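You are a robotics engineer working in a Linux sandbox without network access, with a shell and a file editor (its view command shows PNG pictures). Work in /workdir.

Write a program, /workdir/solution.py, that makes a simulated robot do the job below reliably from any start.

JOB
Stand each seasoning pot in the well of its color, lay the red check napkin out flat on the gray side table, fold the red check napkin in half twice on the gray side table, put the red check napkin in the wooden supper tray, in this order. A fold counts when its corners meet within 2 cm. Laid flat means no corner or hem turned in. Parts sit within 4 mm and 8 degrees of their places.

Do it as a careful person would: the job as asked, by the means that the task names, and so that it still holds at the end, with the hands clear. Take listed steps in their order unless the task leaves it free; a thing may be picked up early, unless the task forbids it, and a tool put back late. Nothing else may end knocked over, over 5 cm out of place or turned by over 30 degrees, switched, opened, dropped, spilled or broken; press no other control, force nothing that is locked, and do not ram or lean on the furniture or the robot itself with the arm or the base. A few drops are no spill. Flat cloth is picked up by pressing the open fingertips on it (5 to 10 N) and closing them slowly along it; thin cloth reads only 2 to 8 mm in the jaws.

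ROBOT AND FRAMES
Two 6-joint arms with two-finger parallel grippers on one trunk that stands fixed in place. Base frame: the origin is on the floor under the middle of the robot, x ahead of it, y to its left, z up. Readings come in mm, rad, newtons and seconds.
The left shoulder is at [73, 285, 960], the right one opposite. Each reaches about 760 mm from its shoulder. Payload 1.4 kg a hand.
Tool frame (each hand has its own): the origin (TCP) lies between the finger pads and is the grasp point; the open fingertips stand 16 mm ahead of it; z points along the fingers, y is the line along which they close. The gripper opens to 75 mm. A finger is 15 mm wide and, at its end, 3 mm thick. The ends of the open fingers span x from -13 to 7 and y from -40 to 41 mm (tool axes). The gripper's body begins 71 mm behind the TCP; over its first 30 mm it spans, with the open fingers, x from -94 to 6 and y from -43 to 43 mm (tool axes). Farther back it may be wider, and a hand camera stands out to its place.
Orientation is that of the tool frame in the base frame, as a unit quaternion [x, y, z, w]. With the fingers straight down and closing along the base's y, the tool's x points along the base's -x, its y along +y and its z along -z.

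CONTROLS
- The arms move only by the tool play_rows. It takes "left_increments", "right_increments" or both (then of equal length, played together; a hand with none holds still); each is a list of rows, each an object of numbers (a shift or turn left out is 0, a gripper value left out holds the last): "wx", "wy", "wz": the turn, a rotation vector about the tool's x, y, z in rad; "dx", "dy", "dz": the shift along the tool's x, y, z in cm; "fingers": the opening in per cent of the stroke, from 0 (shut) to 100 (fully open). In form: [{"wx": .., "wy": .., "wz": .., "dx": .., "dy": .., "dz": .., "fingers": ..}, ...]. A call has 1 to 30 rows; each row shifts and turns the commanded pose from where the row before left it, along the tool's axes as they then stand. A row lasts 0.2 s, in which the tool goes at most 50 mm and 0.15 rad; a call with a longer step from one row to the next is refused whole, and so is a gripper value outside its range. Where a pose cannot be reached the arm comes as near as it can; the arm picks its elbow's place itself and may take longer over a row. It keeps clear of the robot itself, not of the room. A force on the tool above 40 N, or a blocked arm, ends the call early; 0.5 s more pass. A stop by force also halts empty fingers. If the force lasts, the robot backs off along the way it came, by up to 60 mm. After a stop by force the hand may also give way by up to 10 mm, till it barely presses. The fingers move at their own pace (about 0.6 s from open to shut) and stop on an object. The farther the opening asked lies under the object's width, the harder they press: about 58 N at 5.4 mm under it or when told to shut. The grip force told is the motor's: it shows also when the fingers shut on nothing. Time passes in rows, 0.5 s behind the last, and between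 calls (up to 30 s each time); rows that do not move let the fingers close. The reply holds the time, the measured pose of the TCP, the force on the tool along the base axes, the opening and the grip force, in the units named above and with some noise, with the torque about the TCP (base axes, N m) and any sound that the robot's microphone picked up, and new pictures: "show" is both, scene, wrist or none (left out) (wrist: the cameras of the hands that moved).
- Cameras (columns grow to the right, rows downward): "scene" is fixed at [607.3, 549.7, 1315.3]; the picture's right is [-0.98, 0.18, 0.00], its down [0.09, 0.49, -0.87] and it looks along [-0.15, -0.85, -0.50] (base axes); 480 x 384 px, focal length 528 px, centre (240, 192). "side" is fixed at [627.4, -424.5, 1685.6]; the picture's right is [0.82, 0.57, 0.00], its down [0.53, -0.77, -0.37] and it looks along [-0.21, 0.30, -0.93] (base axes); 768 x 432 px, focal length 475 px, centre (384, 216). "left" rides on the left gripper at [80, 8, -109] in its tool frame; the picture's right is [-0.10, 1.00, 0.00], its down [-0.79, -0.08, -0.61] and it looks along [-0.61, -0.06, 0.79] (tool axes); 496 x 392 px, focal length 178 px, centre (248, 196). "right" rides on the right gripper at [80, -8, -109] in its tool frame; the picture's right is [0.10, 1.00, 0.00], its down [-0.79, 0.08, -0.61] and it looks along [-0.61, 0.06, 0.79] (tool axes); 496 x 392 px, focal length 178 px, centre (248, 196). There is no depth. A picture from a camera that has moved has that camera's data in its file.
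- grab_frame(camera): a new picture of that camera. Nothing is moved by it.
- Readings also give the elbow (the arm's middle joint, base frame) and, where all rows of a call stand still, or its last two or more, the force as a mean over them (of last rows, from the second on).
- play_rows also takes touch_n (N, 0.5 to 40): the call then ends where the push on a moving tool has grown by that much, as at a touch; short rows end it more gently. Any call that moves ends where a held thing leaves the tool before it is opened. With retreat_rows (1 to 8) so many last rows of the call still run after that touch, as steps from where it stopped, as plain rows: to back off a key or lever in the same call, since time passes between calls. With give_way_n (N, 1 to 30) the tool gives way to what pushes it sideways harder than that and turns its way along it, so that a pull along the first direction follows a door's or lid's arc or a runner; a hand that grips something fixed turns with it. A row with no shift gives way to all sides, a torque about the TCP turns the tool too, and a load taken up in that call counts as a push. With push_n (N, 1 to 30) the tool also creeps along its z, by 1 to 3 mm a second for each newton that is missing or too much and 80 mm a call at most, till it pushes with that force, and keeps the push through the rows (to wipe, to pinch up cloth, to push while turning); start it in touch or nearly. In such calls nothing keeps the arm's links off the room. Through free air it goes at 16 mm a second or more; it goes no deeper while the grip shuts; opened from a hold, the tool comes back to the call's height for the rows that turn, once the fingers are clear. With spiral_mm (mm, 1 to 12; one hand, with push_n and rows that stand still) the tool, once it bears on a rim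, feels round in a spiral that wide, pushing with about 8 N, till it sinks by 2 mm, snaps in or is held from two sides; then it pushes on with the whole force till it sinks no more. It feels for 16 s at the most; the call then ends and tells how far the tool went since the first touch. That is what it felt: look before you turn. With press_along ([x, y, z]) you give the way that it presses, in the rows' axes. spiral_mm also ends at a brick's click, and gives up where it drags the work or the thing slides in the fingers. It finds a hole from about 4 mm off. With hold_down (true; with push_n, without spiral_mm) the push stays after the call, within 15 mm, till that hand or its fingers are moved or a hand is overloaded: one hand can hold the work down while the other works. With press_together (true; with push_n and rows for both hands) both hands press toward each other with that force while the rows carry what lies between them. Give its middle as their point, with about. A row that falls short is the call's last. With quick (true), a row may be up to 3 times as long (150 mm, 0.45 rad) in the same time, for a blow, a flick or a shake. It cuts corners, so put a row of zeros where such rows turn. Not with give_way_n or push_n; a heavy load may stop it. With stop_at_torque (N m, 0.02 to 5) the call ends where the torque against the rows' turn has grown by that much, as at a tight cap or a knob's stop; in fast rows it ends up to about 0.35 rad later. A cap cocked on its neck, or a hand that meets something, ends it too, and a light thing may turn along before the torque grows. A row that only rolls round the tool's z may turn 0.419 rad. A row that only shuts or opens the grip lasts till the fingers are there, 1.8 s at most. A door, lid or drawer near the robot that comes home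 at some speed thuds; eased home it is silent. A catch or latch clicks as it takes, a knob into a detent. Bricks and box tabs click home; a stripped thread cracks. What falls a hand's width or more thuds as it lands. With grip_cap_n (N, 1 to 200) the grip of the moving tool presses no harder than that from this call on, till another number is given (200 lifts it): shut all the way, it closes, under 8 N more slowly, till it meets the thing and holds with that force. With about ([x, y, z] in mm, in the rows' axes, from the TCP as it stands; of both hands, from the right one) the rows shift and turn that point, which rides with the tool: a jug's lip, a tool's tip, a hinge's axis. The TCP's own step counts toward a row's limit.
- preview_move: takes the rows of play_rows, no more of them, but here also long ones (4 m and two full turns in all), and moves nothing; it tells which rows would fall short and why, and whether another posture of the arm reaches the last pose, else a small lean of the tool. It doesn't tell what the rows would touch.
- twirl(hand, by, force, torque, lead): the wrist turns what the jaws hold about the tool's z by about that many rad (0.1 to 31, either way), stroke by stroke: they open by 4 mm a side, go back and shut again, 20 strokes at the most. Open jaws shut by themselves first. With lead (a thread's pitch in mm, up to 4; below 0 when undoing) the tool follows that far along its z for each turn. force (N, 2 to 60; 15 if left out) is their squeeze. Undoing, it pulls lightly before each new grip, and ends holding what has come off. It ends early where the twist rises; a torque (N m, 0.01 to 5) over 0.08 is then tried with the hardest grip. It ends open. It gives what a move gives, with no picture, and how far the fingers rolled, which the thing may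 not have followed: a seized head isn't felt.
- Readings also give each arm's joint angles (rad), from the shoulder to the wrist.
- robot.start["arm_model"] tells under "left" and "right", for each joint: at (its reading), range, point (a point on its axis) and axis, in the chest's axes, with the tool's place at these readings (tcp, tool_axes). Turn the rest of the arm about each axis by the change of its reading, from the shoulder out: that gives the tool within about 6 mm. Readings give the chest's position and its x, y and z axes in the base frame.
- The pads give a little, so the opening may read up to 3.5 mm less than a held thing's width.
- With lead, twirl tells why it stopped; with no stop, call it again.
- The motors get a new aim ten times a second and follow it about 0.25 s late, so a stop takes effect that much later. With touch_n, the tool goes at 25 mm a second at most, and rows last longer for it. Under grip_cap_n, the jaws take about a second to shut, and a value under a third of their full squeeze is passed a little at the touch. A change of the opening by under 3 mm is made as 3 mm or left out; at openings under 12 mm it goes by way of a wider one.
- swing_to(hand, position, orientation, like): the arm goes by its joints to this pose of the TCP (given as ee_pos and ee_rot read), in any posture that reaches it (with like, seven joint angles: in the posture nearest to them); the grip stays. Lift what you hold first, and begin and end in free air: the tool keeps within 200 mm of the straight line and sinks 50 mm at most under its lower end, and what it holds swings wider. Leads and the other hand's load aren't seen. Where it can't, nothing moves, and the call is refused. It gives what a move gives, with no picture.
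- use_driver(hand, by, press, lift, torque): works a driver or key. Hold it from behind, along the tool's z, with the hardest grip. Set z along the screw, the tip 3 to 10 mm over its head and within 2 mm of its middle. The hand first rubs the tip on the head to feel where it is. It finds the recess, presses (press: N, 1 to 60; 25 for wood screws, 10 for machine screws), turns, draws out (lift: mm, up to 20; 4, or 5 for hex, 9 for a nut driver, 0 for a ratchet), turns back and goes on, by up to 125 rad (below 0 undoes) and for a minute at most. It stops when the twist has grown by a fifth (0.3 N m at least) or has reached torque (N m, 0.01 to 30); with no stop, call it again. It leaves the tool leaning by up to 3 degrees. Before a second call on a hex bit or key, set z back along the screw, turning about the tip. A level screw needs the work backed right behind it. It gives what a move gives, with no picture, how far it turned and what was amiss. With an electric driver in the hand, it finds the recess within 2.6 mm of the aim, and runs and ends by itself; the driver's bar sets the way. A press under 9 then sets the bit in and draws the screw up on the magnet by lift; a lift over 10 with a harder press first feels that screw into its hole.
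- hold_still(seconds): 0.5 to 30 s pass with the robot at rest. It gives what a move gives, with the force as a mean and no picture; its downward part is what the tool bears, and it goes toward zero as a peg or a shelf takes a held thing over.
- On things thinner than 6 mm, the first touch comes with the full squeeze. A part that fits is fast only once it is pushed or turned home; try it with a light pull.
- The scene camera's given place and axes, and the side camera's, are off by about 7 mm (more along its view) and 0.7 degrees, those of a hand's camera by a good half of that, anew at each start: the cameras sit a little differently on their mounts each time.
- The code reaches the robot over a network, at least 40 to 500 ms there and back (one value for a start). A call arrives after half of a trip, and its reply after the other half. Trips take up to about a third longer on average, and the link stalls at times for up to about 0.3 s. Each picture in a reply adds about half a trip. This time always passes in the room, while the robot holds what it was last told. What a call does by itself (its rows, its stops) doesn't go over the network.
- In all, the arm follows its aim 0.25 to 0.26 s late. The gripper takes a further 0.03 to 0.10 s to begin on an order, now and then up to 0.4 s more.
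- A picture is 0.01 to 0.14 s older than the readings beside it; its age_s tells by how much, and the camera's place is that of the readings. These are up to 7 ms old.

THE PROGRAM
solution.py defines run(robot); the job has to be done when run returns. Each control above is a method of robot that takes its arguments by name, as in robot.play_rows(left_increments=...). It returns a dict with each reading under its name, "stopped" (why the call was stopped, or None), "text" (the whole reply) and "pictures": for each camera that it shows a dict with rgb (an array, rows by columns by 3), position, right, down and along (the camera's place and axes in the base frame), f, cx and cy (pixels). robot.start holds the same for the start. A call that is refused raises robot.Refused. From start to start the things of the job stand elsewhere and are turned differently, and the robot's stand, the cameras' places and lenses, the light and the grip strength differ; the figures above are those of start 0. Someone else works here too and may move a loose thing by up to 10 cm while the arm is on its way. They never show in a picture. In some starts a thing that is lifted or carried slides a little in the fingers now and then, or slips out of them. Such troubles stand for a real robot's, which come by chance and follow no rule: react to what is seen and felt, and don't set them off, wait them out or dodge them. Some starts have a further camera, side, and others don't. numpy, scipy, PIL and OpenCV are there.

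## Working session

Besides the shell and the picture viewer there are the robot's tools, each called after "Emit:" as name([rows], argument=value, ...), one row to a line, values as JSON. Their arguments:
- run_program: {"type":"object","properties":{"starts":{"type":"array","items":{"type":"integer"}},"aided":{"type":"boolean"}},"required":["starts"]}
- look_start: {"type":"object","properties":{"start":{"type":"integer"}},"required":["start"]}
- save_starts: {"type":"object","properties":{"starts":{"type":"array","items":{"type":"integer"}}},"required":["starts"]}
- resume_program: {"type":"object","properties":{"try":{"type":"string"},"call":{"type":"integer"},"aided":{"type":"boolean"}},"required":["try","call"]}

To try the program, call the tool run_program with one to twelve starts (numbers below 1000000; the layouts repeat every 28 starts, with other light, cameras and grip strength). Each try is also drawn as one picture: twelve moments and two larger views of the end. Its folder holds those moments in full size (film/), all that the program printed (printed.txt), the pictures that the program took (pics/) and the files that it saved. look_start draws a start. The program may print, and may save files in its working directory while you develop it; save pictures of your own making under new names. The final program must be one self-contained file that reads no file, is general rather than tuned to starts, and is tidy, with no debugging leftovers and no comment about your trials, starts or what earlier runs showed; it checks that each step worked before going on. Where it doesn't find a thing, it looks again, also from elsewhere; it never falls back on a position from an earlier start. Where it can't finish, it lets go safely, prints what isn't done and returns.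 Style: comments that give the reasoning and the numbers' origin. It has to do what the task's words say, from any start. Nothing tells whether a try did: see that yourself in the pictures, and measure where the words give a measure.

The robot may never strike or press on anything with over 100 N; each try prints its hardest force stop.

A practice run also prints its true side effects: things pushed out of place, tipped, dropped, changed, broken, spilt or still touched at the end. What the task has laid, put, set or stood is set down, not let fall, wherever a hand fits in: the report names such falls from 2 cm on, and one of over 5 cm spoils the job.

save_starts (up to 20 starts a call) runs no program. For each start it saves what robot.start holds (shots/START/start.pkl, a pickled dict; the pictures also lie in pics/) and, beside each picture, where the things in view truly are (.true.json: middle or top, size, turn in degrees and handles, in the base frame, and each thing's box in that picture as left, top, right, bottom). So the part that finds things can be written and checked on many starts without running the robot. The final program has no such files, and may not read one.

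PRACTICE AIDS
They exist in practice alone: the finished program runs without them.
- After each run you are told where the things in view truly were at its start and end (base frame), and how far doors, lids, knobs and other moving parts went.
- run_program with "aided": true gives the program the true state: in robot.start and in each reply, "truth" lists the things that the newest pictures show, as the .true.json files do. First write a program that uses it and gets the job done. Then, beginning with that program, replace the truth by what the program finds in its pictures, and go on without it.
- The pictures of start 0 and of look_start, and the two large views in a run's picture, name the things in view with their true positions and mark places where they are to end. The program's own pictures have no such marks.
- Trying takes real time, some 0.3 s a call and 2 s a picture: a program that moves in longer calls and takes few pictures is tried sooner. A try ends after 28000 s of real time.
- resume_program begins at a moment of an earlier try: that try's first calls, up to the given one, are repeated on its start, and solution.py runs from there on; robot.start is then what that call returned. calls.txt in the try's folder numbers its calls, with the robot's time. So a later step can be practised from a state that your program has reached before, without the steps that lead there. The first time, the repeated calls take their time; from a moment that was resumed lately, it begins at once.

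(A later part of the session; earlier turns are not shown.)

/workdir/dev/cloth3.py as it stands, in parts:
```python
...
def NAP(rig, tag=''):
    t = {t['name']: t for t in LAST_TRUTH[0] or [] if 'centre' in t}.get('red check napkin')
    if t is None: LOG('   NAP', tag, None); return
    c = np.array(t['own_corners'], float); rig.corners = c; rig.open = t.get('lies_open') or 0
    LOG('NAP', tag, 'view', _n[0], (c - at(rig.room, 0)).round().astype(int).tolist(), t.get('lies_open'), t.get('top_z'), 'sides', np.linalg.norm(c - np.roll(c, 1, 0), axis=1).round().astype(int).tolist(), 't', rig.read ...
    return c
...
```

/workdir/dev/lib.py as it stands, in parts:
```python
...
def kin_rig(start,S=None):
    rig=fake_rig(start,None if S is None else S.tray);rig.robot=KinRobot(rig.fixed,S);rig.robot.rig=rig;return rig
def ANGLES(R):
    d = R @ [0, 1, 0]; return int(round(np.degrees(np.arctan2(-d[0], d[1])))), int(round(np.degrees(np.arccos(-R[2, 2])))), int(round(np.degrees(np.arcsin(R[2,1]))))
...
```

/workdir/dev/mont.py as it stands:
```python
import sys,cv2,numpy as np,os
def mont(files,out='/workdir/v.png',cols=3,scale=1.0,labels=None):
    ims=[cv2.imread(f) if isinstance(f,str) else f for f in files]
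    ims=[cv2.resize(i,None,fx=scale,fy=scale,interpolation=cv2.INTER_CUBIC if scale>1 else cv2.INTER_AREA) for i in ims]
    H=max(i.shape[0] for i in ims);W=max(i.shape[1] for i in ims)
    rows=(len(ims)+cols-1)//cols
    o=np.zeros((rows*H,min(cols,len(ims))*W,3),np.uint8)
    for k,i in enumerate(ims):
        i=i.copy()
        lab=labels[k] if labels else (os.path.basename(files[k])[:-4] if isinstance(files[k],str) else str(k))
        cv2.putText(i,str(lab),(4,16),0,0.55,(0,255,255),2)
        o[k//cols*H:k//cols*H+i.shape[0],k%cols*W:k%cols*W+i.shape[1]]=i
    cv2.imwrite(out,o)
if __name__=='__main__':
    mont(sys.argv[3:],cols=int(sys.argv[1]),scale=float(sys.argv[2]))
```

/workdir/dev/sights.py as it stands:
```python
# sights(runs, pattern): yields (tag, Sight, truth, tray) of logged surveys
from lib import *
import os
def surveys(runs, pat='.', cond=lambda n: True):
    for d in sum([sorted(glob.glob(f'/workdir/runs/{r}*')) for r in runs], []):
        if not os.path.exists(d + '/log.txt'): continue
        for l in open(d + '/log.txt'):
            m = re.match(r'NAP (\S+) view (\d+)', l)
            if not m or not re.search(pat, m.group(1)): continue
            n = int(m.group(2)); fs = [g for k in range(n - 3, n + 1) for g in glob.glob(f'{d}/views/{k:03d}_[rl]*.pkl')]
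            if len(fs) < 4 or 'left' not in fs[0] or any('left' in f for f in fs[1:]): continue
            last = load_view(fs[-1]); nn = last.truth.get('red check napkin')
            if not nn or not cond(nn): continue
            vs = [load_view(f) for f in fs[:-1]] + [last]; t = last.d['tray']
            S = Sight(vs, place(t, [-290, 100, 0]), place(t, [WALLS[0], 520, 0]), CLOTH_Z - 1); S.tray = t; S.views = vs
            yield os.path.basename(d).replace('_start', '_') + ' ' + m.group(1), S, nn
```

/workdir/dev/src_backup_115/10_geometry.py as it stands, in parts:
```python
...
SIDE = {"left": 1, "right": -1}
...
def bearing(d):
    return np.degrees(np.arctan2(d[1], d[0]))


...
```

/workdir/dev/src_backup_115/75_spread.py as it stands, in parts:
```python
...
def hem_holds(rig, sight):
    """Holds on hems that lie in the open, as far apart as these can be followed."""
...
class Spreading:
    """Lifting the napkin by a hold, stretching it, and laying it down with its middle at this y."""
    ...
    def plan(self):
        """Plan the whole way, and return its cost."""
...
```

View /workdir/v.png

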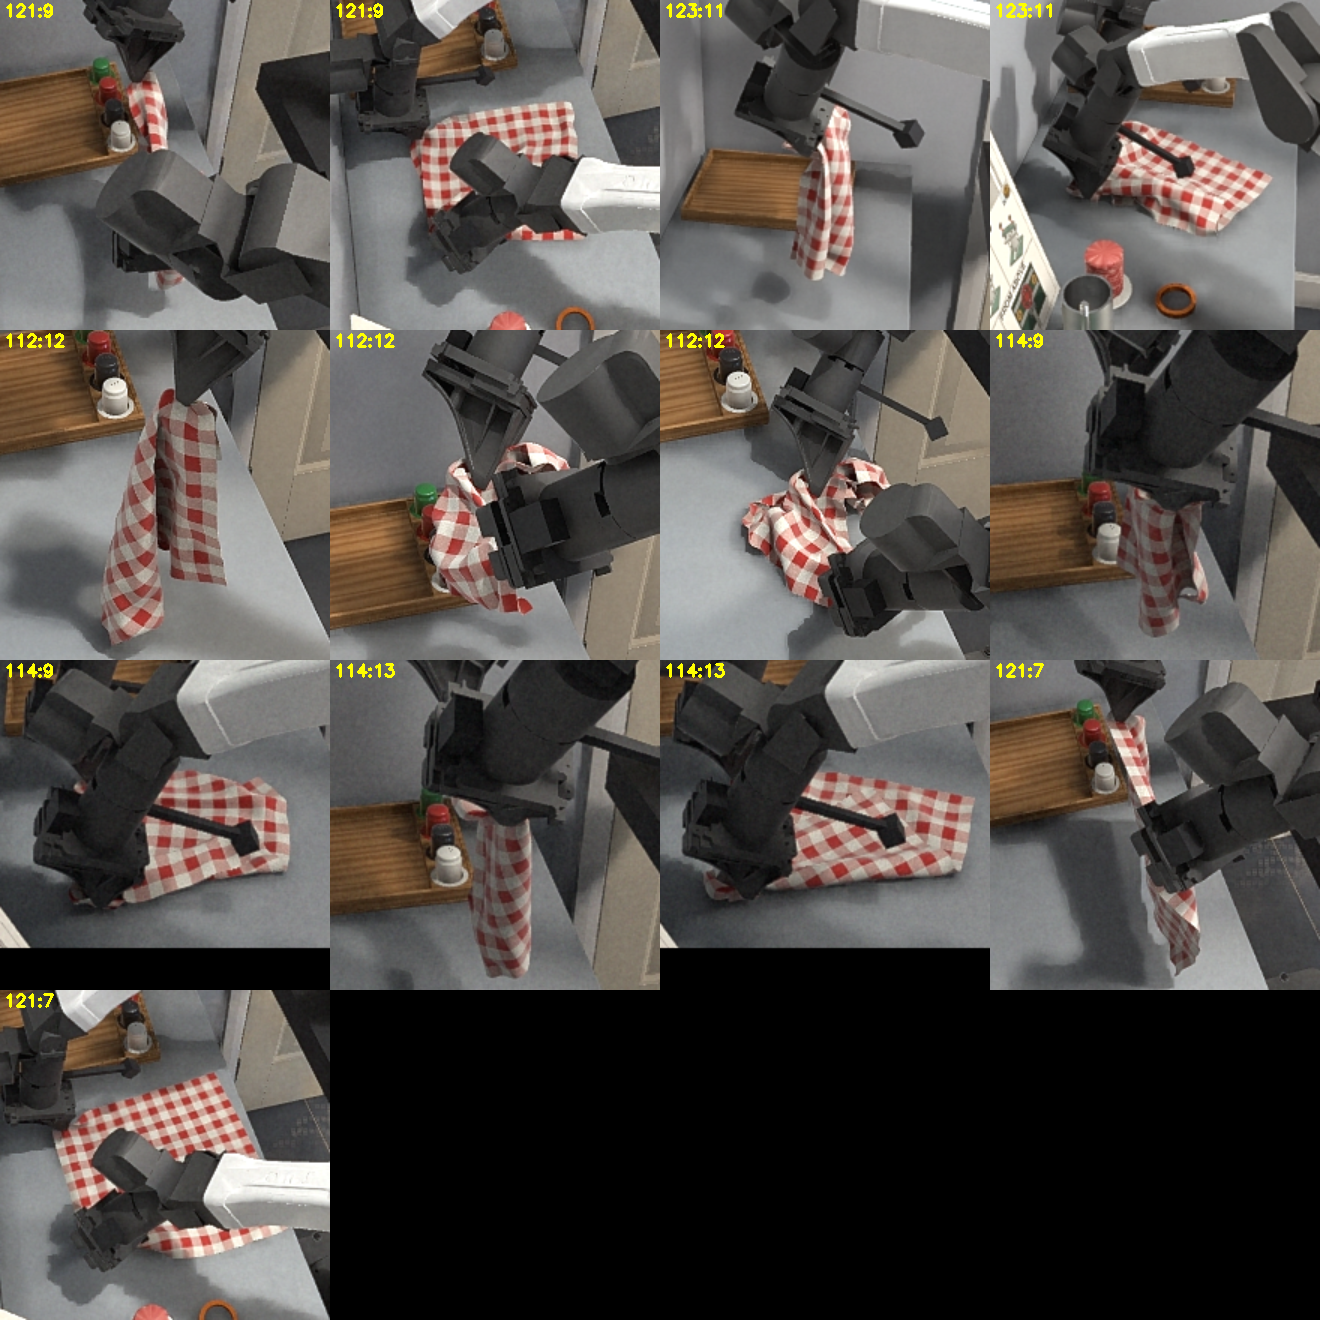

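```bash
cd /workdir; grep -l "quick" dev/*.py dev/src_backup*/*.py | tr '\n' ' '; echo; for d in runs/07[0-9]_start*; do n=$(grep -c "^NAP op" $d/log.txt 2>/dev/null); if [ "${n:-0}" -gt 3 ]; then echo -n "$(basename $d): "; grep -E "^NAP op|^OP" $d/log.txt | sed -E 's/^NAP op.*\]\] ([0-9.]+|None) .*/\1/; s/^OP ([a-z]+) ?(-?[0-9]*).*/\1\2/' | tr '\n' ' '; echo; fi; done
```

```text
076_start100: 0.24 heap-1 0.36 hem 0.81 wide-1 0.63 hem 0.73 wide-1 0.75 hem 0.72 
076_start101: 0.18 heap-1 0.53 hem 0.69 wide 0.94 wide 0.97 wide 0.63 hem 0.66 
076_start102: 0.18 heap-1 0.39 heap-1 0.42 hem 0.41 hem 0.56 wide-1 0.7 hem 0.85 
076_start103: 0.2 heap-1 0.39 hem 0.48 wide-1 0.94 wide 0.92 wide 0.91 wide 0.92 
076_start104: 0.21 wide-1 0.46 wide 0.89 wide 0.88 wide 0.89 wide-1 0.68 wide 0.45 
076_start105: 0.24 heap-1 0.38 wide 0.67 wide-1 0.69 hem 0.74 hem 0.73 wide 0.44 
076_start106: 0.24 heap-1 0.3 hem 0.62 wide 0.96 
076_start107: 0.25 heap-1 0.51 wide 0.83 hem-1 0.73 hem 0.85 wide 0.96 wide 0.97 
076_start108: 0.23 heap-1 0.34 heap-1 0.52 wide 0.96 
076_start110: 0.23 0.23 hem-1 0.38 wide 0.76 wide-1 0.84 wide 0.58 wide-1 0.78 
076_start111: 0.2 heap-1 0.21 heap-1 0.24 hem 0.25 heap-1 0.27 heap-1 0.26 hem 0.28 
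```

```bash
cd /workdir; for s in 113 115 116 117 118 119 120 122; do echo -n "$s: "; grep -E "^NAP op|^OP" runs/118_start$s/log.txt | sed -E 's/^NAP op.*\]\] ([0-9.]+|None) .*/\1/; s/^OP ([a-z]+) ?(-?[0-9]*).*/\1\2/' | tr '\n' ' '; echo; done; python3 dev/states.py 118 113,115,116,117,118,119,120,122 0.27 'op'
```

```text
113: 0.24 hem28 0.6 wide73 miss 0.6 swivel-88 0.7 wide-7 0.93 wide96 miss 0.91 swivel-83 0.94 wide2 miss 0.94 wide6 0.97 slide 0.97 fold 0.5 turn91 0.5 slide 0.51 fold 0.26 tray-147 
115: 0.19 swivel165 heap156 0.55 wide35 0.95 wide0 0.95 swivel-91 0.94 wide2 0.96 wide77 0.87 swivel-77 0.87 wide3 0.95 swivel-177 0.98 slide 0.97 fold 0.44 wide5 0.51 swivel106 0.46 hem90 0.58 hem91 0.5 
116: 0.22 heap-169 0.29 hem2 0.35 hem-107 0.59 hem85 0.69 wide96 0.25 heap-166 0.23 heap-51 0.28 hem71 0.52 hem-98 miss 0.5 wide108 0.44 heap13 0.35 
117: 0.23 hem24 0.19 hem77 0.26 heap72 miss 0.26 heap105 0.3 heap-37 0.23 heap-110 0.35 heap-87 0.52 wide29 0.94 wide90 0.59 swivel161 0.53 swivel109 0.5 wide92 miss 0.52 hem93 0.35 heap-3 0.27 
118: 0.21 heap-55 0.23 hem-25 miss 0.31 hem-38 0.72 hem80 0.44 hem91 0.47 hem86 0.34 hem80 0.47 hem92 0.26 heap9 0.22 heap49 0.3 hem-40 0.42 hem101 0.6 hem-97 0.51 
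119: 0.22 heap173 0.29 hem-40 0.87 wide79 0.57 hem68 0.31 heap76 0.3 hem-64 0.56 wide91 0.28 heap124 0.3 hem-61 0.6 wide92 0.46 swivel161 0.45 wide-7 0.39 
120: 0.2 heap107 0.36 hem-57 0.94 wide88 0.71 swivel156 0.73 wide90 0.54 swivel-104 0.61 wide-17 0.94 swivel-71 0.97 slide 0.96 wide0 0.95 slide 0.96 slide 0.97 fold 0.5 turn93 0.49 slide 0.49 fold 0.27 tray-141 
122: 0.24 heap178 0.39 hem-43 0.37 hem112 0.35 hem81 0.36 swivel-149 0.39 swivel117 0.38 wide100 0.45 swivel-84 0.43 wide-8 0.94 wide88 0.58 swivel-89 0.61 hem-28 0.7 wide95 0.68 
```

View /workdir/v.png

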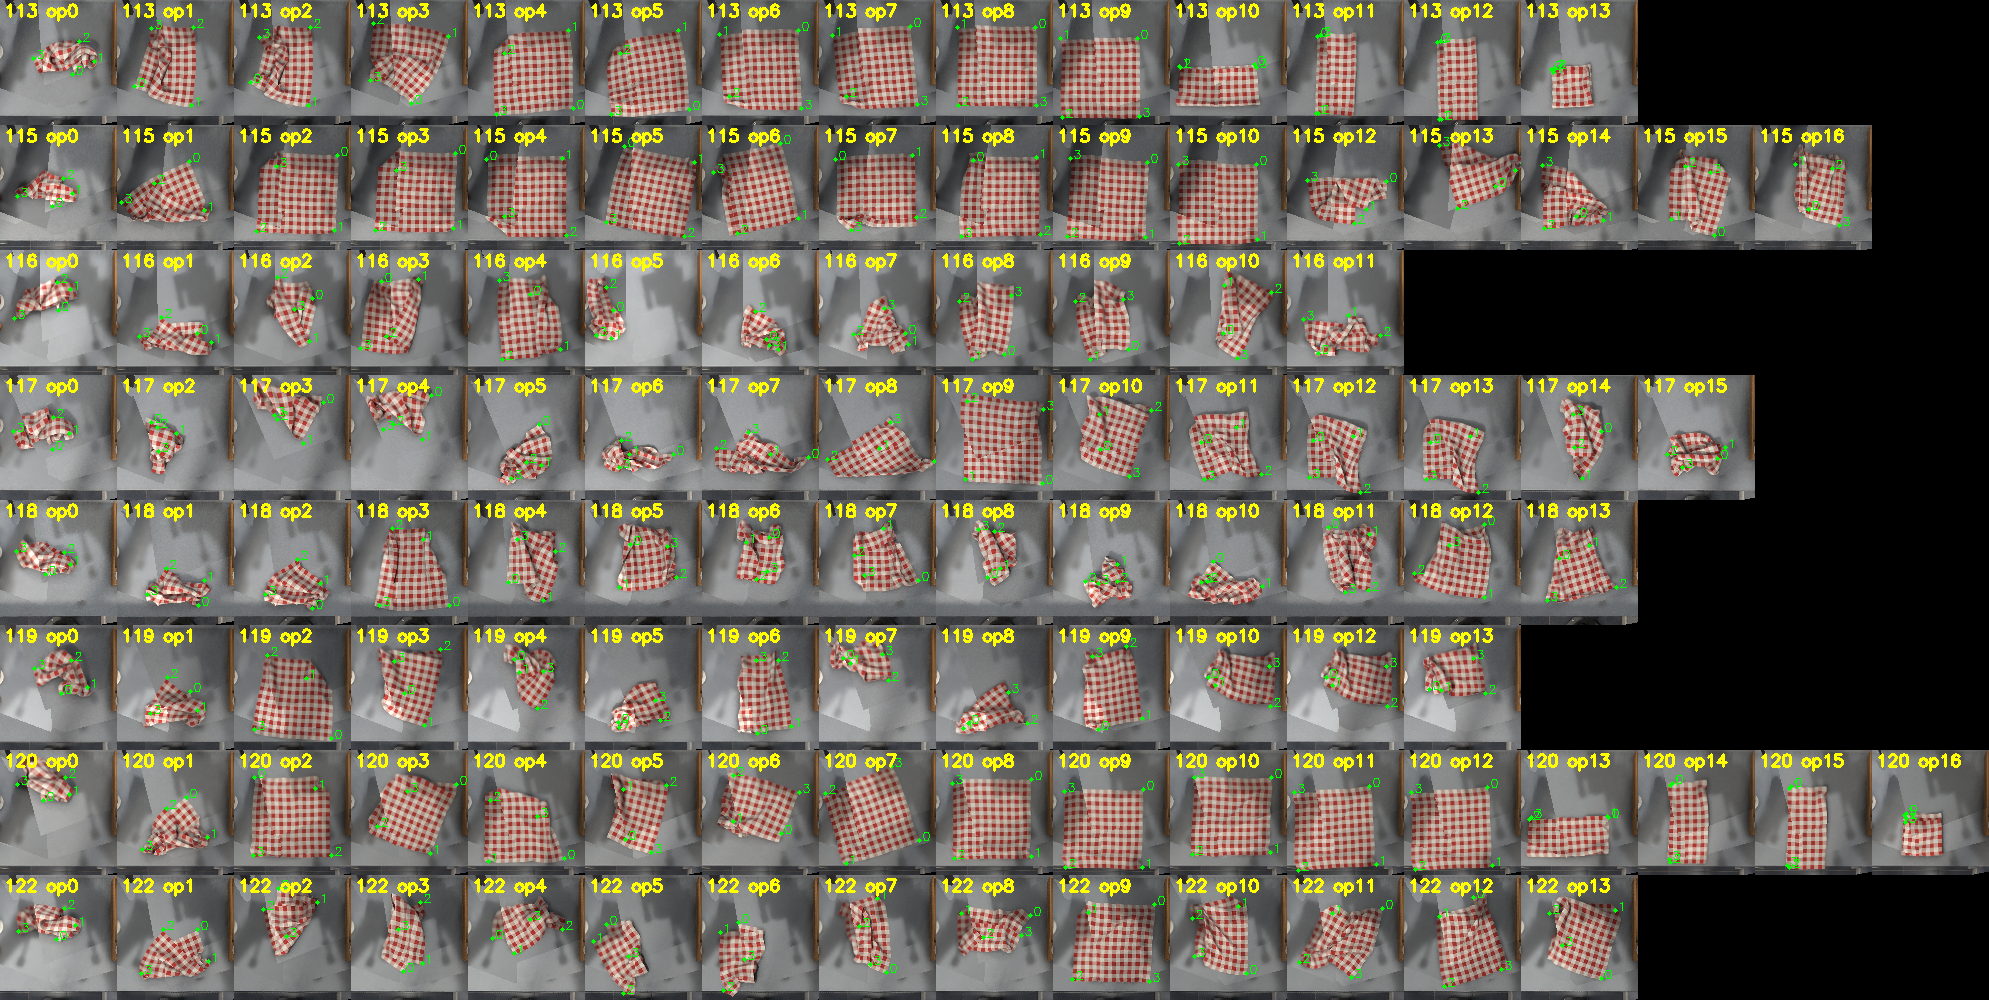

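```bash
cd /workdir; cat dev/lib.py | head -90; cat dev/t57.py; sed -n 1,245p src/40_rig.py
```

```text
import glob,pickle,sys,json
sys.path.insert(0,'/workdir/dev')
for _f in sorted(glob.glob('/workdir/src/[0-8]*.py')): exec(compile(open(_f).read(),_f,'exec'))
np.set_printoptions(precision=2,suppress=True,linewidth=170)
from mont import mont
def truth_of(i):
    th={}
    for f in glob.glob(f'/workdir/shots/{i}/pics/*.true.json'):
        for t in json.load(open(f))['things']: th[t['name']+('_top' if 'top' in t else '')]=t
    return th
def load_view(f):
    d=pickle.load(open(f,'rb'));v=View(d['name'],d['picture'],d['reading']);v.camera=d['camera'];v.d=d;v.file=f
    if v.name in SIDE: v.tool=d['tool'];v.hide_hand(v.tool,v.opening)
    v.truth={t['name']:t for t in d['truth'] or [] if 'centre' in t}
    return v
def bgr(im): return np.clip(im[...,::-1],0,255).astype(np.uint8)
def ortho(v,x0,x1,y0,y1,res=1.,z=742):
    X,Y=np.meshgrid(np.arange(x1,x0,-res),np.arange(y1,y0,-res),indexing='ij')
    im=bgr(sample(v.image,v.project(np.stack([X,Y,0*X+z],-1)))*1.3).copy()
    for x in range(int(x0)//50*50+50,int(x1),50):
        for y in range(int(y0)//50*50+50,int(y1),50): cv2.circle(im,(int((y1-y)/res),int((x1-x)/res)),1,(255,255,0),-1)
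        cv2.putText(im,str(x),(0,int((x1-x)/res)),0,.35,(255,255,0))
    for y in range(int(y0)//50*50+50,int(y1),50): cv2.putText(im,str(y),(int((y1-y)/res)-10,im.shape[0]-3),0,.35,(255,255,0))
    n=v.truth.get('red check napkin')
    if n:
        for i,c in enumerate(n['own_corners']):
            c=v.on_plane(v.project(np.array(c,float)),z);cv2.putText(im,str(i),(int((y1-c[1])/res)+3,int((x1-c[0])/res)),0,.4,(0,255,0));cv2.circle(im,(int((y1-c[1])/res),int((x1-c[0])/res)),2,(0,255,0),-1)
    return im
class FakeRobot:
    def __init__(s, fixed):
        s.start={'pictures':{n:None for n in fixed},'t':1}
        for h in SIDE:
            p,R=np.array([215.,320*SIDE[h],1000]),aim(0,5)
            s.start.update({h+'_ee_pos':p,h+'_ee_rot':Rotation.from_matrix(R).as_quat(),h+'_joint angles':np.insert(inverse(h,p,R),2,0),h+'_gripper_width':75.})
def fake_rig(start,tray=None):
    state,cov,fixed=pickle.load(open(f'/workdir/cache/{start}.pkl','rb'))
    rig=Rig(FakeRobot(fixed));rig.cal.state,rig.cal.cov=state,cov
    if tray is not None: rig.cal.state[:3]=tray
    rig.room=rig.cal.tray.copy();rig.pots={c:well_top(rig,c) for c in COLOURS};return rig
def LOG(*a): pass
class KinRobot(FakeRobot):
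    """kinematic stand-in, to catch slips of the pen; pictures: a flat image warped from a Sight"""
    Refused=RuntimeError
    def __init__(s,fixed,S=None):
        super().__init__(fixed);s.r=dict(s.start,stopped=None,text='',t=0);s.S=S;s.n=0
        for h in SIDE: s.r[h+'_ft_force']=[0,0,0];s.r[h+'_moment']=[0,0,0]
    def play_rows(s,**k):
        s.r=dict(s.r);s.n+=1
        for h in SIDE:
            rows=k.get(h+'_increments')
            if not rows: continue
            assert 1<=len(rows)<=30
            p,R=read_pose(s.r,h)
            for row in rows:
                d=np.array([10*row.get(a,0) for a in ('dx','dy','dz')]);w=[row.get(a,0) for a in ('wx','wy','wz')]
                assert np.linalg.norm(d)<=50 and np.linalg.norm(w)<=.15,row
                json.dumps(row)
                p=p+R@d;R=R@rot(w)
                if 'fingers' in row: assert 0<=row['fingers']<=100;s.r[h+'_gripper_width']=max(row['fingers']*.75,1.5)
            q=inverse(h,p,R)
            s.r.update({h+'_ee_pos':p,h+'_ee_rot':Rotation.from_matrix(R).as_quat()})
            if q is not None: s.r[h+'_joint angles']=np.insert(q,2,0)
        return s.r
    def preview_move(s,**k):
        assert all(len(r)<=30 for r in k.values());json.dumps(k);return {'text':'every row is in reach'}
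    def grab_frame(s,camera):
        p,R=read_pose(s.r,camera if camera in SIDE else 'right');g=-SIDE.get(camera,-1)
        A=R@np.array([[.1*g,1,0],[-.79,.08*g,-.61],[-.61,.06*g,.79]]).T
        pic=dict(rgb=np.full((392,496,3),120,np.uint8),position=p+R@[80,-8*g,-109],right=A[:,0],down=A[:,1],along=A[:,2],f=178,cx=248,cy=196)
        if s.S is not None and camera in SIDE:
            v=View(camera,pic,s.r);s.rig.cal.pose_view(v)
            im=s.S.read(s.S.rgb,v.on_plane(np.stack(np.meshgrid(np.arange(496)+.5,np.arange(392)+.5),-1),742));pic['rgb']=np.where(im>0,im,120).clip(0,255).astype(np.uint8)
        return {'pictures':{camera:pic}}
def kin_rig(start,S=None):
    rig=fake_rig(start,None if S is None else S.tray);rig.robot=KinRobot(rig.fixed,S);rig.robot.rig=rig;return rig
def ANGLES(R):
    d = R @ [0, 1, 0]; return int(round(np.degrees(np.arctan2(-d[0], d[1])))), int(round(np.degrees(np.arccos(-R[2, 2])))), int(round(np.degrees(np.arcsin(R[2,1]))))
def DEBUG_LOOK(*a): pass
def DEBUG_HOVER(*a): pass
def DEBUG_SYM(*a): pass
def hangs_even(rig): return True
from sights import *
import lib,time
lib.LOG=print
for w in sys.argv[1:]:
  r,op,what=w.split(':')
  for tag,S,nn in list(surveys([r],op+'$'))[:2]:
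    rig=kin_rig(int(r.split('start')[1]),S); t=time.time(); print('==',tag)
    fold(rig,Sheet(S)) if what=='f' else turn_strip(rig,S) if what=='t' else to_tray(rig,S)
    print(time.time()-t)


# -------------------------------------------------------------------- motion
def increments(poses):
    """The rows that lead from each of these poses to the next."""
    steps = [np.r_[R0.T @ (p1 - p0) / 10, rotvec(R0.T @ R1)] for (p0, R0), (p1, R1) in zip(poses, poses[1:])]
    return [dict(zip(("dx", "dy", "dz", "wx", "wy", "wz"), step.tolist())) for step in steps]


class Rig:
    """Both arms, commanded by true poses: (position, rotation) pairs in the base frame."""

    def __init__(self, robot):
        self.robot, self.reading = robot, robot.start
        self.command = {hand: read_pose(self.reading, hand) for hand in SIDE}
        self.touched = {}   # hand: its height when a stop or a push last shifted its command
        self.fixed = [name for name in robot.start["pictures"] if name not in SIDE]
        self.cal = Calibration(np.zeros(3), self.fixed + list(SIDE))
        self.room = None   # the tray's frame at the start, which tells where the walls are
        self.pots = {}   # colour: middle of the cap, for the pots that stand somewhere
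        self.dice = np.random.default_rng(0)
        self.handled = None   # the colour of the pot that the fingers are meant to touch

    def joints(self, hand):
        return np.delete(self.reading[hand + "_joint angles"], 2)

    def tool(self, hand):
        """Where the hand is."""
        return self.cal.true_tool(hand, self.joints(hand), read_pose(self.reading, hand))

    def goal(self, hand):
        """Where the hand was last told to be."""
        q = inverse(hand, *self.command[hand])
        return self.cal.true_tool(hand, self.joints(hand) if q is None else q, self.command[hand])

    def opening(self, hand):
        return self.reading[hand + "_gripper_width"]

    def clearance(self, hand, pose, opening=75.0, ignore=None, trunk=True):
        """The least gap between the hand and the trunk or the room, pots included and the table's top left out."""
        points = hand_points(hand, pose, opening)
        x, y, z = np.moveaxis(points, -1, 0)
        u, v, _ = np.moveaxis(within(self.room, points), -1, 0)
        gaps = [WALLS[0] - u, v - WALLS[1]] + trunk * [np.maximum(x - TRUNK_X, z - TRUNK_Z)]
        gaps += [np.max([front - u, right - v, z - top], 0) for front, right, top in NEIGHBOURS]
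        gaps += [np.maximum(np.hypot(x - cap[0], y - cap[1]) - POT_RADIUS, z - cap[2] - CAP_RISE)
                 for colour, cap in self.pots.items() if colour != ignore]
        return np.min(gaps, (0, -1))

    def slack(self, hand, pose):
        """How far (rad) the arm stays from its joints' limits in this pose; below 0 out of reach."""
        q = self.cal.read_joints(hand, pose)
        return -1.0 if q is None else min((q - JOINT_MIN).min(), (JOINT_MAX - q).min())

    def play(self, rows, **options):
        """Play rows for one or both hands; returns why they stopped early, or None."""
        self.reading = self.robot.play_rows(**{hand + "_increments": r for hand, r in rows.items()}, **options)
        lost = self.reading["stopped"] or "push_n" in options or "out of reach" in self.reading["text"]
        for hand in rows:
            p, R = self.command[hand]
            for row in rows[hand]:
                p = p + R @ [10 * row.get(k, 0) for k in ("dx", "dy", "dz")]
                R = R @ rot([row.get(k, 0) for k in ("wx", "wy", "wz")])
            self.command[hand] = p, R
            # A stop or a push shifts the command by an unknown amount. The reading stands in
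            # for it, and does so well once the hand has come free of what it touched.
            height = self.tool(hand)[0][2]
            if lost or height > self.touched.get(hand, np.inf) + 8:
                self.command[hand] = read_pose(self.reading, hand)
                self.touched[hand] = height if lost else np.inf
        return self.reading["stopped"]

    def told(self, hand, pose):
        """What to ask for so that the hand truly gets this pose."""
        q = self.cal.read_joints(hand, pose)
        if q is None:
            raise Trouble(f"the {hand} hand does not reach {pose[0].round()}")
        return forward(hand, q)[:2]

    def allows(self, paths):
        """Whether the robot itself finds that its arms get through these poses and past each other."""
        try:
            text = self.robot.preview_move(**{
                hand + "_increments": increments([self.command[hand]] + [self.told(hand, pose) for pose in poses])
                for hand, poses in paths.items()})["text"]
        except (Trouble, self.robot.Refused) as e:
            LOG('   PREVIEW refused', e)
            return False
        if 'every row' not in text: LOG('   PREVIEW', text[:200])
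        return "other arm" not in text and all(float(mm) < 20 for mm in re.findall(r"short by ([\d.]+)", text))

    def move(self, paths, step=40.0, opening=None, **options):
        """Go along straight lines through lists of poses, one list for each hand that moves,
        by `step` mm a row at the most. Returns why the move stopped early, or None."""
        paths = {hand: [self.goal(hand)] + poses for hand, poses in paths.items()}
        counts = np.max([[1 + int(max(np.linalg.norm(p1 - p0) / step, np.linalg.norm(rotvec(R0.T @ R1)) / min(0.13, step / 120)))
                          for (p0, R0), (p1, R1) in zip(poses, poses[1:])] for poses in paths.values()], 0)
        rows = {}
        for hand, poses in paths.items():
            fine = [between(a, b, (i + 1) / count) for a, b, count in zip(poses, poses[1:], counts) for i in range(count)]
            # The robot keeps clear of itself, but it does not know the room.
            stack = tuple(np.array(part) for part in zip(poses[0], *fine))
            gaps = self.clearance(hand, stack, self.opening(hand) if opening is None else opening, self.handled, trunk=False)
            if gaps.min() < min(0, gaps[0]) - 3:
                raise Trouble(f"the {hand} hand has no way to {poses[-1][0].round()}")
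            rows[hand] = increments([self.command[hand]] + [self.told(hand, pose) for pose in fine])
            if opening is not None:
                rows[hand][0]["fingers"] = opening / 0.75
        for first in range(0, counts.sum(), 30):
            if self.play({hand: r[first:first + 30] for hand, r in rows.items()}, **options):
                return self.reading["stopped"]
        return None

    def go(self, paths, **options):
        """A move through free air, where nothing should stop it."""
        stopped = self.move(paths, **options)
        if stopped:
            raise Trouble(stopped)

    def grip(self, openings, **options):
        self.play({hand: [{"fingers": mm / 0.75}] for hand, mm in openings.items()}, **options)

    def look(self, name):
        """A new picture, placed by the calibration, with the hands masked out."""
        view = View(name, self.robot.grab_frame(camera=name)["pictures"][name], self.reading)
        self.cal.pose_view(view)
        if name in SIDE:
            view.hide_hand(view.tool, view.opening)
        return view

    def travel(self, hand, pose, opening=None, step=40.0):
        """Go from one pose above all things to another, by the roomiest of a few ways."""
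        start = self.goal(hand)
        floor = min(start[0][2], pose[0][2])
        hub = np.array([330.0, 240 * SIDE[hand], max(floor, 930)])
        out, back = [(p - 110 * outward(hand, p) + 20 * UP, R) for p, R in (start, pose)]
        ways = [[pose], [(pose[0], start[1]), pose], [(start[0], pose[1]), pose], [back, pose], [out, pose],
                [out, back, pose], [(hub, start[1]), (hub, pose[1]), pose]]
        q0, q1 = inverse(hand, *start), inverse(hand, *pose)
        if q0 is not None and q1 is not None:
            arc = [forward(hand, q)[:2] for q in np.linspace(q0, q1, int(abs(q1 - q0).max() / 0.25) + 2)[1:-1]]
            ways.append([(at(p, max(p[2], floor)), R) for p, R in arc] + [pose])
        other = arm_balls(OTHER[hand], self.goal(OTHER[hand]))

        def gap(pose):
            return min(self.clearance(hand, pose, self.opening(hand)), gap_between(arm_balls(hand, pose), other) + 10)

        enough = min(20, gap(start) - 2, gap(pose) - 2)

        def room(way):
            poses = [between(a, b, t) for a, b in zip([start] + way, way) for t in np.linspace(0, 1, 4 + 16 // len(way))[1:]]
            if min(self.slack(hand, pose) for pose in poses) < 0:
                return -np.inf
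            return min([enough] + [gap(pose) for pose in poses])

        rooms = [room(way) for way in ways]
        while max(rooms) < min(enough, 4) and len(ways) < 80:
            p, R = between(start, pose, self.dice.uniform(0, 0.6))
            p = p + self.dice.normal(0, 70, 3)
            ways.append([(at(p, max(p[2], floor)), R @ rot(self.dice.normal(0, 0.25, 3))), pose])
            rooms.append(room(ways[-1]))
        for k in np.argsort(-np.array(rooms), kind="stable"):
            # A way with ample room needs no second opinion.
            if rooms[k] >= 20 or self.allows({hand: ways[k]}):
                return self.go({hand: ways[k]}, opening=opening, step=step)
        raise Trouble(f"the {hand} hand has no way to {pose[0].round()}")

    def settle(self, hand, pose, tolerance=0.8):
        """The soft joints come to rest a little off their command; move it until they don't."""
        for _ in range(3):
            miss = pose[0] - self.tool(hand)[0]
            if np.linalg.norm(miss) > tolerance:
                self.go({hand: [(self.goal(hand)[0] + miss, pose[1])]}, step=10)

    def rise(self, hands, mm, **options):
        self.go({hand: [(self.goal(hand)[0] + mm * UP, self.goal(hand)[1])] for hand in hands}, **options)

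    def press(self, hand, rows, newtons, **options):
        """Press straight down, however the hand leans."""
        return self.play({hand: rows}, push_n=newtons, press_along=(-self.tool(hand)[1][2]).tolist(), **options)

    def park(self, hand):
        """High up in front of its own shoulder, out of the other hand's way."""
        self.travel(hand, (np.array([215.0, 320 * SIDE[hand], 1000]), aim(0, 5)))

    def park_both(self):
        """The hand that is nearer to the trunk may be in the other one's way."""
        first, second = sorted(SIDE, key=lambda hand: self.tool(hand)[0][0])
        try:
            self.park(first)
        except Trouble:
            first, second = second, first
            self.park(first)
        self.park(second)

    def look_from(self, hand, pose):
        self.travel(hand, pose)
        return self.look(hand)

    def vantage(self, hand, target, height, heading, lean, tilt=0.0):
        """A pose with the TCP at `height` from which the camera sees `target` just above the
        fingertips. It leans further if the arm is too short, and stands further ahead if the trunk
        is in the way. None if there is no such pose."""
        for more, ahead in [(5 * k, 0) for k in range(9)] + [(0, 20 * k) for k in range(1, 8)]:
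            R = aim(heading, lean + more) @ rot_x(np.radians(tilt))
            sight = R @ [-0.33, 0, 0.94]
            camera = R @ [80, 0, -109]
            p = target + sight * (height + camera[2] - target[2]) / sight[2] - camera + [ahead, 0, 0]
            if self.slack(hand, (p, R)) > 0.1 and self.clearance(hand, (p, R)) > 25:
                return p, R
        return None

    def calibrate(self):
        """Find the tray, then look at it with each hand from several sides. Returns the pictures."""
        views = [View(name, picture, self.reading) for name, picture in self.robot.start["pictures"].items()]
        tray = find_tray(views)
        if tray is None:
            raise Trouble("the tray is not to be seen")
        self.cal.state[:3] = tray
        for view in views:
            if view.name in self.fixed:
                self.cal.see_tray(view, rough=True)
        self.room = self.cal.tray.copy()
        self.park("left")
        tours = {"right": [(-110, 0, 960, 0, 10, 0), (-90, 30, 900, -40, 5, 10), (-100, 60, 940, -30, 15, -10),
                           (-140, 20, 880, 15, 0, -8), (-80, 90, 960, 10, 15, 12)],
                 "left": [(-70, 60, 960, -70, 30, 0), (-90, 60, 900, -45, 35, 12), (-60, 80, 920, -90, 30, -15),
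                          (-60, 70, 990, -60, 40, 0), (-70, 90, 880, -65, 25, 5)]}
        seen = []
        for hand, tour in tours.items():
            poses = [self.vantage(hand, place(self.cal.tray, [x, y, 750]), *angles) for x, y, *angles in tour]
            views = [self.look_from(hand, pose) for pose in poses if pose]
            self.cal.see_fingertips(views)
            fits = 0
            for view in views + views[:2]:
                view.free[:] = 1
                self.cal.pose_view(view)
                view.hide_hand(view.tool, view.opening)
                fits += self.cal.see_tray(view, rough=fits < 2)
            if fits < 2:
                raise Trouble(f"the {hand} hand's camera does not find the tray")
            self.park(hand)
            seen += views
        self.room = self.cal.tray.copy()
        return seen
```

```bash
cd /workdir; cat src/10_geometry.py; cat dev/ed.py
```

```text
import re

import cv2
import numpy as np
from scipy.spatial.transform import Rotation

# ---------------------------------------------------------------- dimensions
# All lengths are in mm. The sizes of the things were measured once, in pictures of them.
TABLE_Z = 740.0
TRAY_HALF = np.array([144.0, 114.0])   # outside; the wells are at the -x end
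TRAY_RIM_Z, TRAY_FLOOR_Z, RING_Z = 764.0, 745.0, 762.0
BAY, BAY_HALF = np.array([27.0, 0, TRAY_FLOOR_Z]), np.array([109.0, 106.0])   # the compartment beside the wells
RING_RADIUS = 24.5
WELLS = np.array([[-111.2, (k - 1.5) * 54.33, RING_Z] for k in range(4)])
POT_RADIUS, POT_HEIGHT = 17.0, 57.0
# The tray stands in a corner of the room. In its frame: the wall behind it (x), the wall to its
# right (y), and the front, right side and top of boxes round other people's things and their leaning
# card on the table's left.
WALLS = (164.0, -170.0)
NEIGHBOURS = ((-250, 513, 750), (-45, 522, 810), (-135, 598, 830), (-135, 690, 905), (50, 535, 1100))

# The arms, from robot.start["arm_model"]; its third joint is fixed and is left out.
SIDE = {"left": 1, "right": -1}
JOINT_MIN = np.array([-2.58, -1.535, 0.45, -1.535, 0.035, -2.059])   # 0.45: elbow nearly straight
JOINT_MAX = np.array([2.58, 2.059, 3.054, 1.535, 3.106, 2.059])
UPPER_ARM, FOREARM, WRIST_LINK = 264.0, np.array([245.0, 0, 60]), 74.0
WRIST_TO_TCP = np.array([-44.0, 0, -166.3])
DOWN = np.diag([-1.0, 1, -1])          # fingers straight down, closing along y
UP = np.array([0.0, 0, 1])
OTHER = {"left": "right", "right": "left"}
TRUNK_X, TRUNK_Z = 150.0, 1030.0       # a hand behind and below these meets the robot's trunk


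class Trouble(Exception):
    """A step cannot be done as planned."""


# ------------------------------------------------------------------ geometry
def rot(v):
    return cv2.Rodrigues(np.asarray(v, float))[0]


def rotvec(R):
    return Rotation.from_matrix(R).as_rotvec()


def rot_x(a):
    return rot([a, 0, 0])


def rot_y(a):
    return rot([0, a, 0])


def rot_z(a):
    return rot([0, 0, a])


def unit(v):
    v = np.asarray(v, float)
    return v / (np.linalg.norm(v, axis=-1, keepdims=True) + 1e-9)


def ramp(x, zero, one):
    return np.clip((x - zero) / (one - zero), 0, 1)


def at(xy, z):
    return np.array([xy[0], xy[1], z], float)


def wrap(degrees):
    return (degrees + 180) % 360 - 180


def towards(degrees):
    return np.array([np.cos(np.radians(degrees)), np.sin(np.radians(degrees)), 0])


def bearing(d):
    return np.degrees(np.arctan2(d[1], d[0]))


def aim(heading, lean=0.0):
    """Tool orientation with a level closing line: the fingers lean from straight down
    towards `heading` (both in degrees), and the camera is on the side they lean away from."""
    return rot_z(np.radians(heading)) @ rot_y(-np.radians(lean)) @ DOWN


def arm_base(hand):
    return np.array([60.0, 300.0 * SIDE[hand], 960.0])


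def outward(hand, point):
    return unit(at(point - arm_base(hand), 0))


def forward(hand, q):
    """TCP position and orientation, and the places of shoulder, elbow and the two wrist joints."""
    s = -SIDE[hand]
    R = rot_z(s * q[0])
    joints = [arm_base(hand) + 20 * R[:, 0]]
    for turn, link in ((q[1], UPPER_ARM * UP), (q[2] - np.pi / 2, FOREARM),
                       (q[3] - np.pi / 2, -WRIST_LINK * UP)):
        R = R @ rot_y(turn)
        joints.append(joints[-1] + R @ link)
    R = R @ rot_x(-s * (q[4] - np.pi / 2)) @ rot_z(-s * q[5])
    return joints[-1] + R @ WRIST_TO_TCP, R @ DOWN, np.array(joints)


def posture(hand, p, R):
    """Joint angles of the elbow-up posture, which are NaN where the arm is too short, and the
    places of the elbow and the two wrist joints. Here and below, poses may be stacked."""
    s = -SIDE[hand]
    M = R @ DOWN
    palm = p - M @ WRIST_TO_TCP
    x, y, z = np.moveaxis(palm - arm_base(hand), -1, 0)
    out = unit(np.stack([x, y, 0 * x], -1))
    along, across = (np.einsum("...i,...ij->j...", axis, M) for axis in (out, np.cross(UP, out)))
    pitch = np.arctan2(along[2], M[..., 2, 2])
    r, z = np.hypot(x, y) - 20 + WRIST_LINK * np.sin(pitch), z + WRIST_LINK * np.cos(pitch)
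    a, b, c = UPPER_ARM, np.linalg.norm(FOREARM), np.hypot(r, z)
    shoulder = np.arctan2(r, z) - np.arccos(np.clip((a * a + c * c - b * b) / (2 * a * c), -1, 1))
    elbow = np.arccos(np.clip((c * c - a * a - b * b) / (2 * a * b), -1, 1)) + np.arctan2(FOREARM[2], FOREARM[0])
    q = np.stack([s * np.arctan2(y, x), shoulder, elbow, pitch - shoulder - elbow + np.pi,
                  np.pi / 2 + s * np.arcsin(np.clip(across[2], -1, 1)), -s * np.arctan2(across[0], across[1])], -1)

    def link(length, angle):
        return length * (np.sin(angle)[..., None] * out + np.cos(angle)[..., None] * UP)

    places = arm_base(hand) + 20 * out + link(UPPER_ARM, shoulder), palm + link(WRIST_LINK, pitch), palm
    return np.where(((50 < c) & (c < a + b))[..., None], q, np.nan), places


def inverse(hand, p, R):
    q = posture(hand, p, R)[0]
    return None if np.isnan(q[0]) else q


HOME_JOINTS = inverse("right", np.array([290.0, -285, 980]), DOWN)


def between(a, b, t):
    """The pose at fraction t of the straight way from pose a to pose b."""
    return a[0] + t * (b[0] - a[0]), a[1] @ rot(t * rotvec(a[1].T @ b[1]))


def finger_hull(sign, opening):
    """Corners of one wedge-shaped finger in the tool frame."""
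    half = opening / 2
    return np.array([[7, half, 16], [7, half + 3, 16], [-13, half, 16], [-13, half + 3, 16],
                     [7, half, -65], [7, half + 29, -58], [-94, half, -71],
                     [-94, half + 7, -71]]) * [1, sign, 1]


HAND_BODY = np.array([[x, y, z] for x, z in ((-94, -68), (8, -68), (0, -130)) for y in (-56, 56)], float)


FINGER_POINTS = 32


def carried(pose, points):
    """Points of the tool frame in the base frame."""
    return pose[0][..., None, :] + points @ np.swapaxes(pose[1], -1, -2)


def hand_points(hand, pose, opening):
    """Points that outline the fingers (the first FINGER_POINTS their ends), the body, the camera and the wrist."""
    hulls = np.array([finger_hull(1, opening), finger_hull(-1, opening)])
    fingers = (hulls[:, :4] + np.linspace(0, 1, 9)[:, None, None, None] * (hulls[:, 4:] - hulls[:, :4])).reshape(-1, 3)
    rail = [[-96, y, -54] for y in (-45, -15, 15, 45)]
    camera = [[x, y + 8 * SIDE[hand], z] for x, z in ((70, -85), (108, -110), (85, -150)) for y in (-25, 0, 25)]
    # A motor stands out from the wrist by 95 mm, away from the shoulder.
    palm = pose[0] - pose[1] @ DOWN @ WRIST_TO_TCP
    out = unit((palm - arm_base(hand)) * [1, 1, 0])
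    motor = [palm + x * out + y * np.cross(UP, out) for x, y in ((95, -30), (95, 30), (0, -45), (0, 45))]
    return np.concatenate([carried(pose, np.vstack([fingers, HAND_BODY, rail, camera])), np.stack(motor, -2)], -2)


def arm_balls(hand, pose):
    """Balls (rows of x, y, z, radius) that enclose the fingers, the hand's body, its camera, the wrist
    and the forearm, with the margin that the robot itself keeps between its arms."""
    elbow, wrist, palm = posture(hand, *pose)[1]
    parts = np.array([[-3, 0, 0, 24], [-22, 0, -32, 44], [-66, 24, -78, 46], [-66, -24, -78, 46], [-20, 24, -85, 46],
                      [-20, -24, -85, 46], [-44, 0, -150, 58], [82, 8 * SIDE[hand], -115, 46]], float)
    motor = palm + 62 * unit((palm - arm_base(hand)) * [1, 1, 0])
    links = np.stack([motor] + [wrist + t * (elbow - wrist) for t in (0, 0.25, 0.5, 0.75, 1)], -2)
    centres = np.concatenate([carried(pose, parts[:, :3]), links], -2)
    return np.concatenate([centres, 0 * centres[..., :1] + np.r_[parts[:, 3], [46] * 6][:, None]], -1)


def gap_between(a, b):
    """The least gap between two sets of balls; leading axes are broadcast."""
    a, b = a[..., :, None, :], b[..., None, :, :]
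    return (np.linalg.norm(a[..., :3] - b[..., :3], axis=-1) - a[..., 3] - b[..., 3]).min((-1, -2))
class Ed:
    def __init__(s, f): s.f = '/workdir/src/' + f; s.s = open(s.f).read()
    def sub(s, a, b, all=False):
        assert a in s.s, a
        s.s = s.s.replace(a, b) if all else s.s.replace(a, b, 1); s.save(); return s
    def cut(s, a, b, new=''):
        i = s.s.index(a); j = s.s.index(b, i) if b else len(s.s); s.s = s.s[:i] + new + s.s[j:]; s.save(); return s
    def save(s): open(s.f, 'w').write(s.s)
```

```bash
cd /workdir; cp -r src dev/src_backup_118; cat > dev/t59.py <<'E'
from sights import *
import lib,time
for w in sys.argv[1:]:
  r,op=w.split(':')
  for tag,S,nn in list(surveys([r],op+'$'))[:1]:
    rig=kin_rig(int(r.split('start')[1]),S); print('==',tag)
    hold=max([h for p in [S]+S.parts for h in hem_holds(rig,p) if abs(bearing(h.out))<120],key=lambda h:h.merit)
    sp=Spreading(rig,hold,313); print(round(bearing(hold.out)), sp.plan())
    if sp.way:
      for h in SIDE: print(h,[ANGLES(p[h][1])[0] for p in sp.way if h in p])
E
cd dev; python3 t59.py 118_start121:op9 118_start120:op2 118_start117:op9 118_start122:op9 118_start119:op2 118_start122:op8 118_start115:op1
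```

```text
== 118_121 op9
91 34.34604367719712
left [-89, -89, -89, -74, -66, -63, -54, -34, -19, -7, -4, -4, -4, -6, -8, 6, 26]
right [91, 91, 91, 76, 61, 46, 30, 15, 0, 0, 0, 0, 0, 0, 0, 0]
== 118_120 op2
-90 10000.0
== 118_117 op9
90 28.6896556376269
left [-90, -90, -90, -90, -75, -69, -55, -19, -12, -7, -4, 0, 0, 0, 0, 0, 15]
right [90, 96, 96, 81, 60, 45, 30, 15, 5, 0, 0, 0, 0, 0, 0, 0]
== 118_122 op9
-95 10000.0
== 118_119 op2
78 26.94837119890359
left [-102, -102, -102, -87, -79, -57, -42, -16, -11, -7, -3, 0, 0, 0, 0, 0, 15]
right [78, 78, 78, 78, 63, 45, 34, 15, 7, 0, 0, 0, 0, 0, 0, 0]
== 118_122 op8
-8 13.607074999222757
left [-6, -6, 2, -2, -2, -6, 0, 2, 4, -5, -3, 0, 0, 0, 0, 0, 15]
right [-6, -6, -6, -1, 1, 3, 5, 7, 7, 0, 0, 0, 0, 0, 0, 0]
== 118_115 op1
35 9.932842258721248
left [28, 28, 28, 28, 28, 23, 14, 4, -6, -6, 0, 0, 0, 0, 0, 0, 0]
right [28, 28, 28, 28, 22, 11, 16, 7, 5, 3, 0, 0, 0, 0, 0, 0]
```

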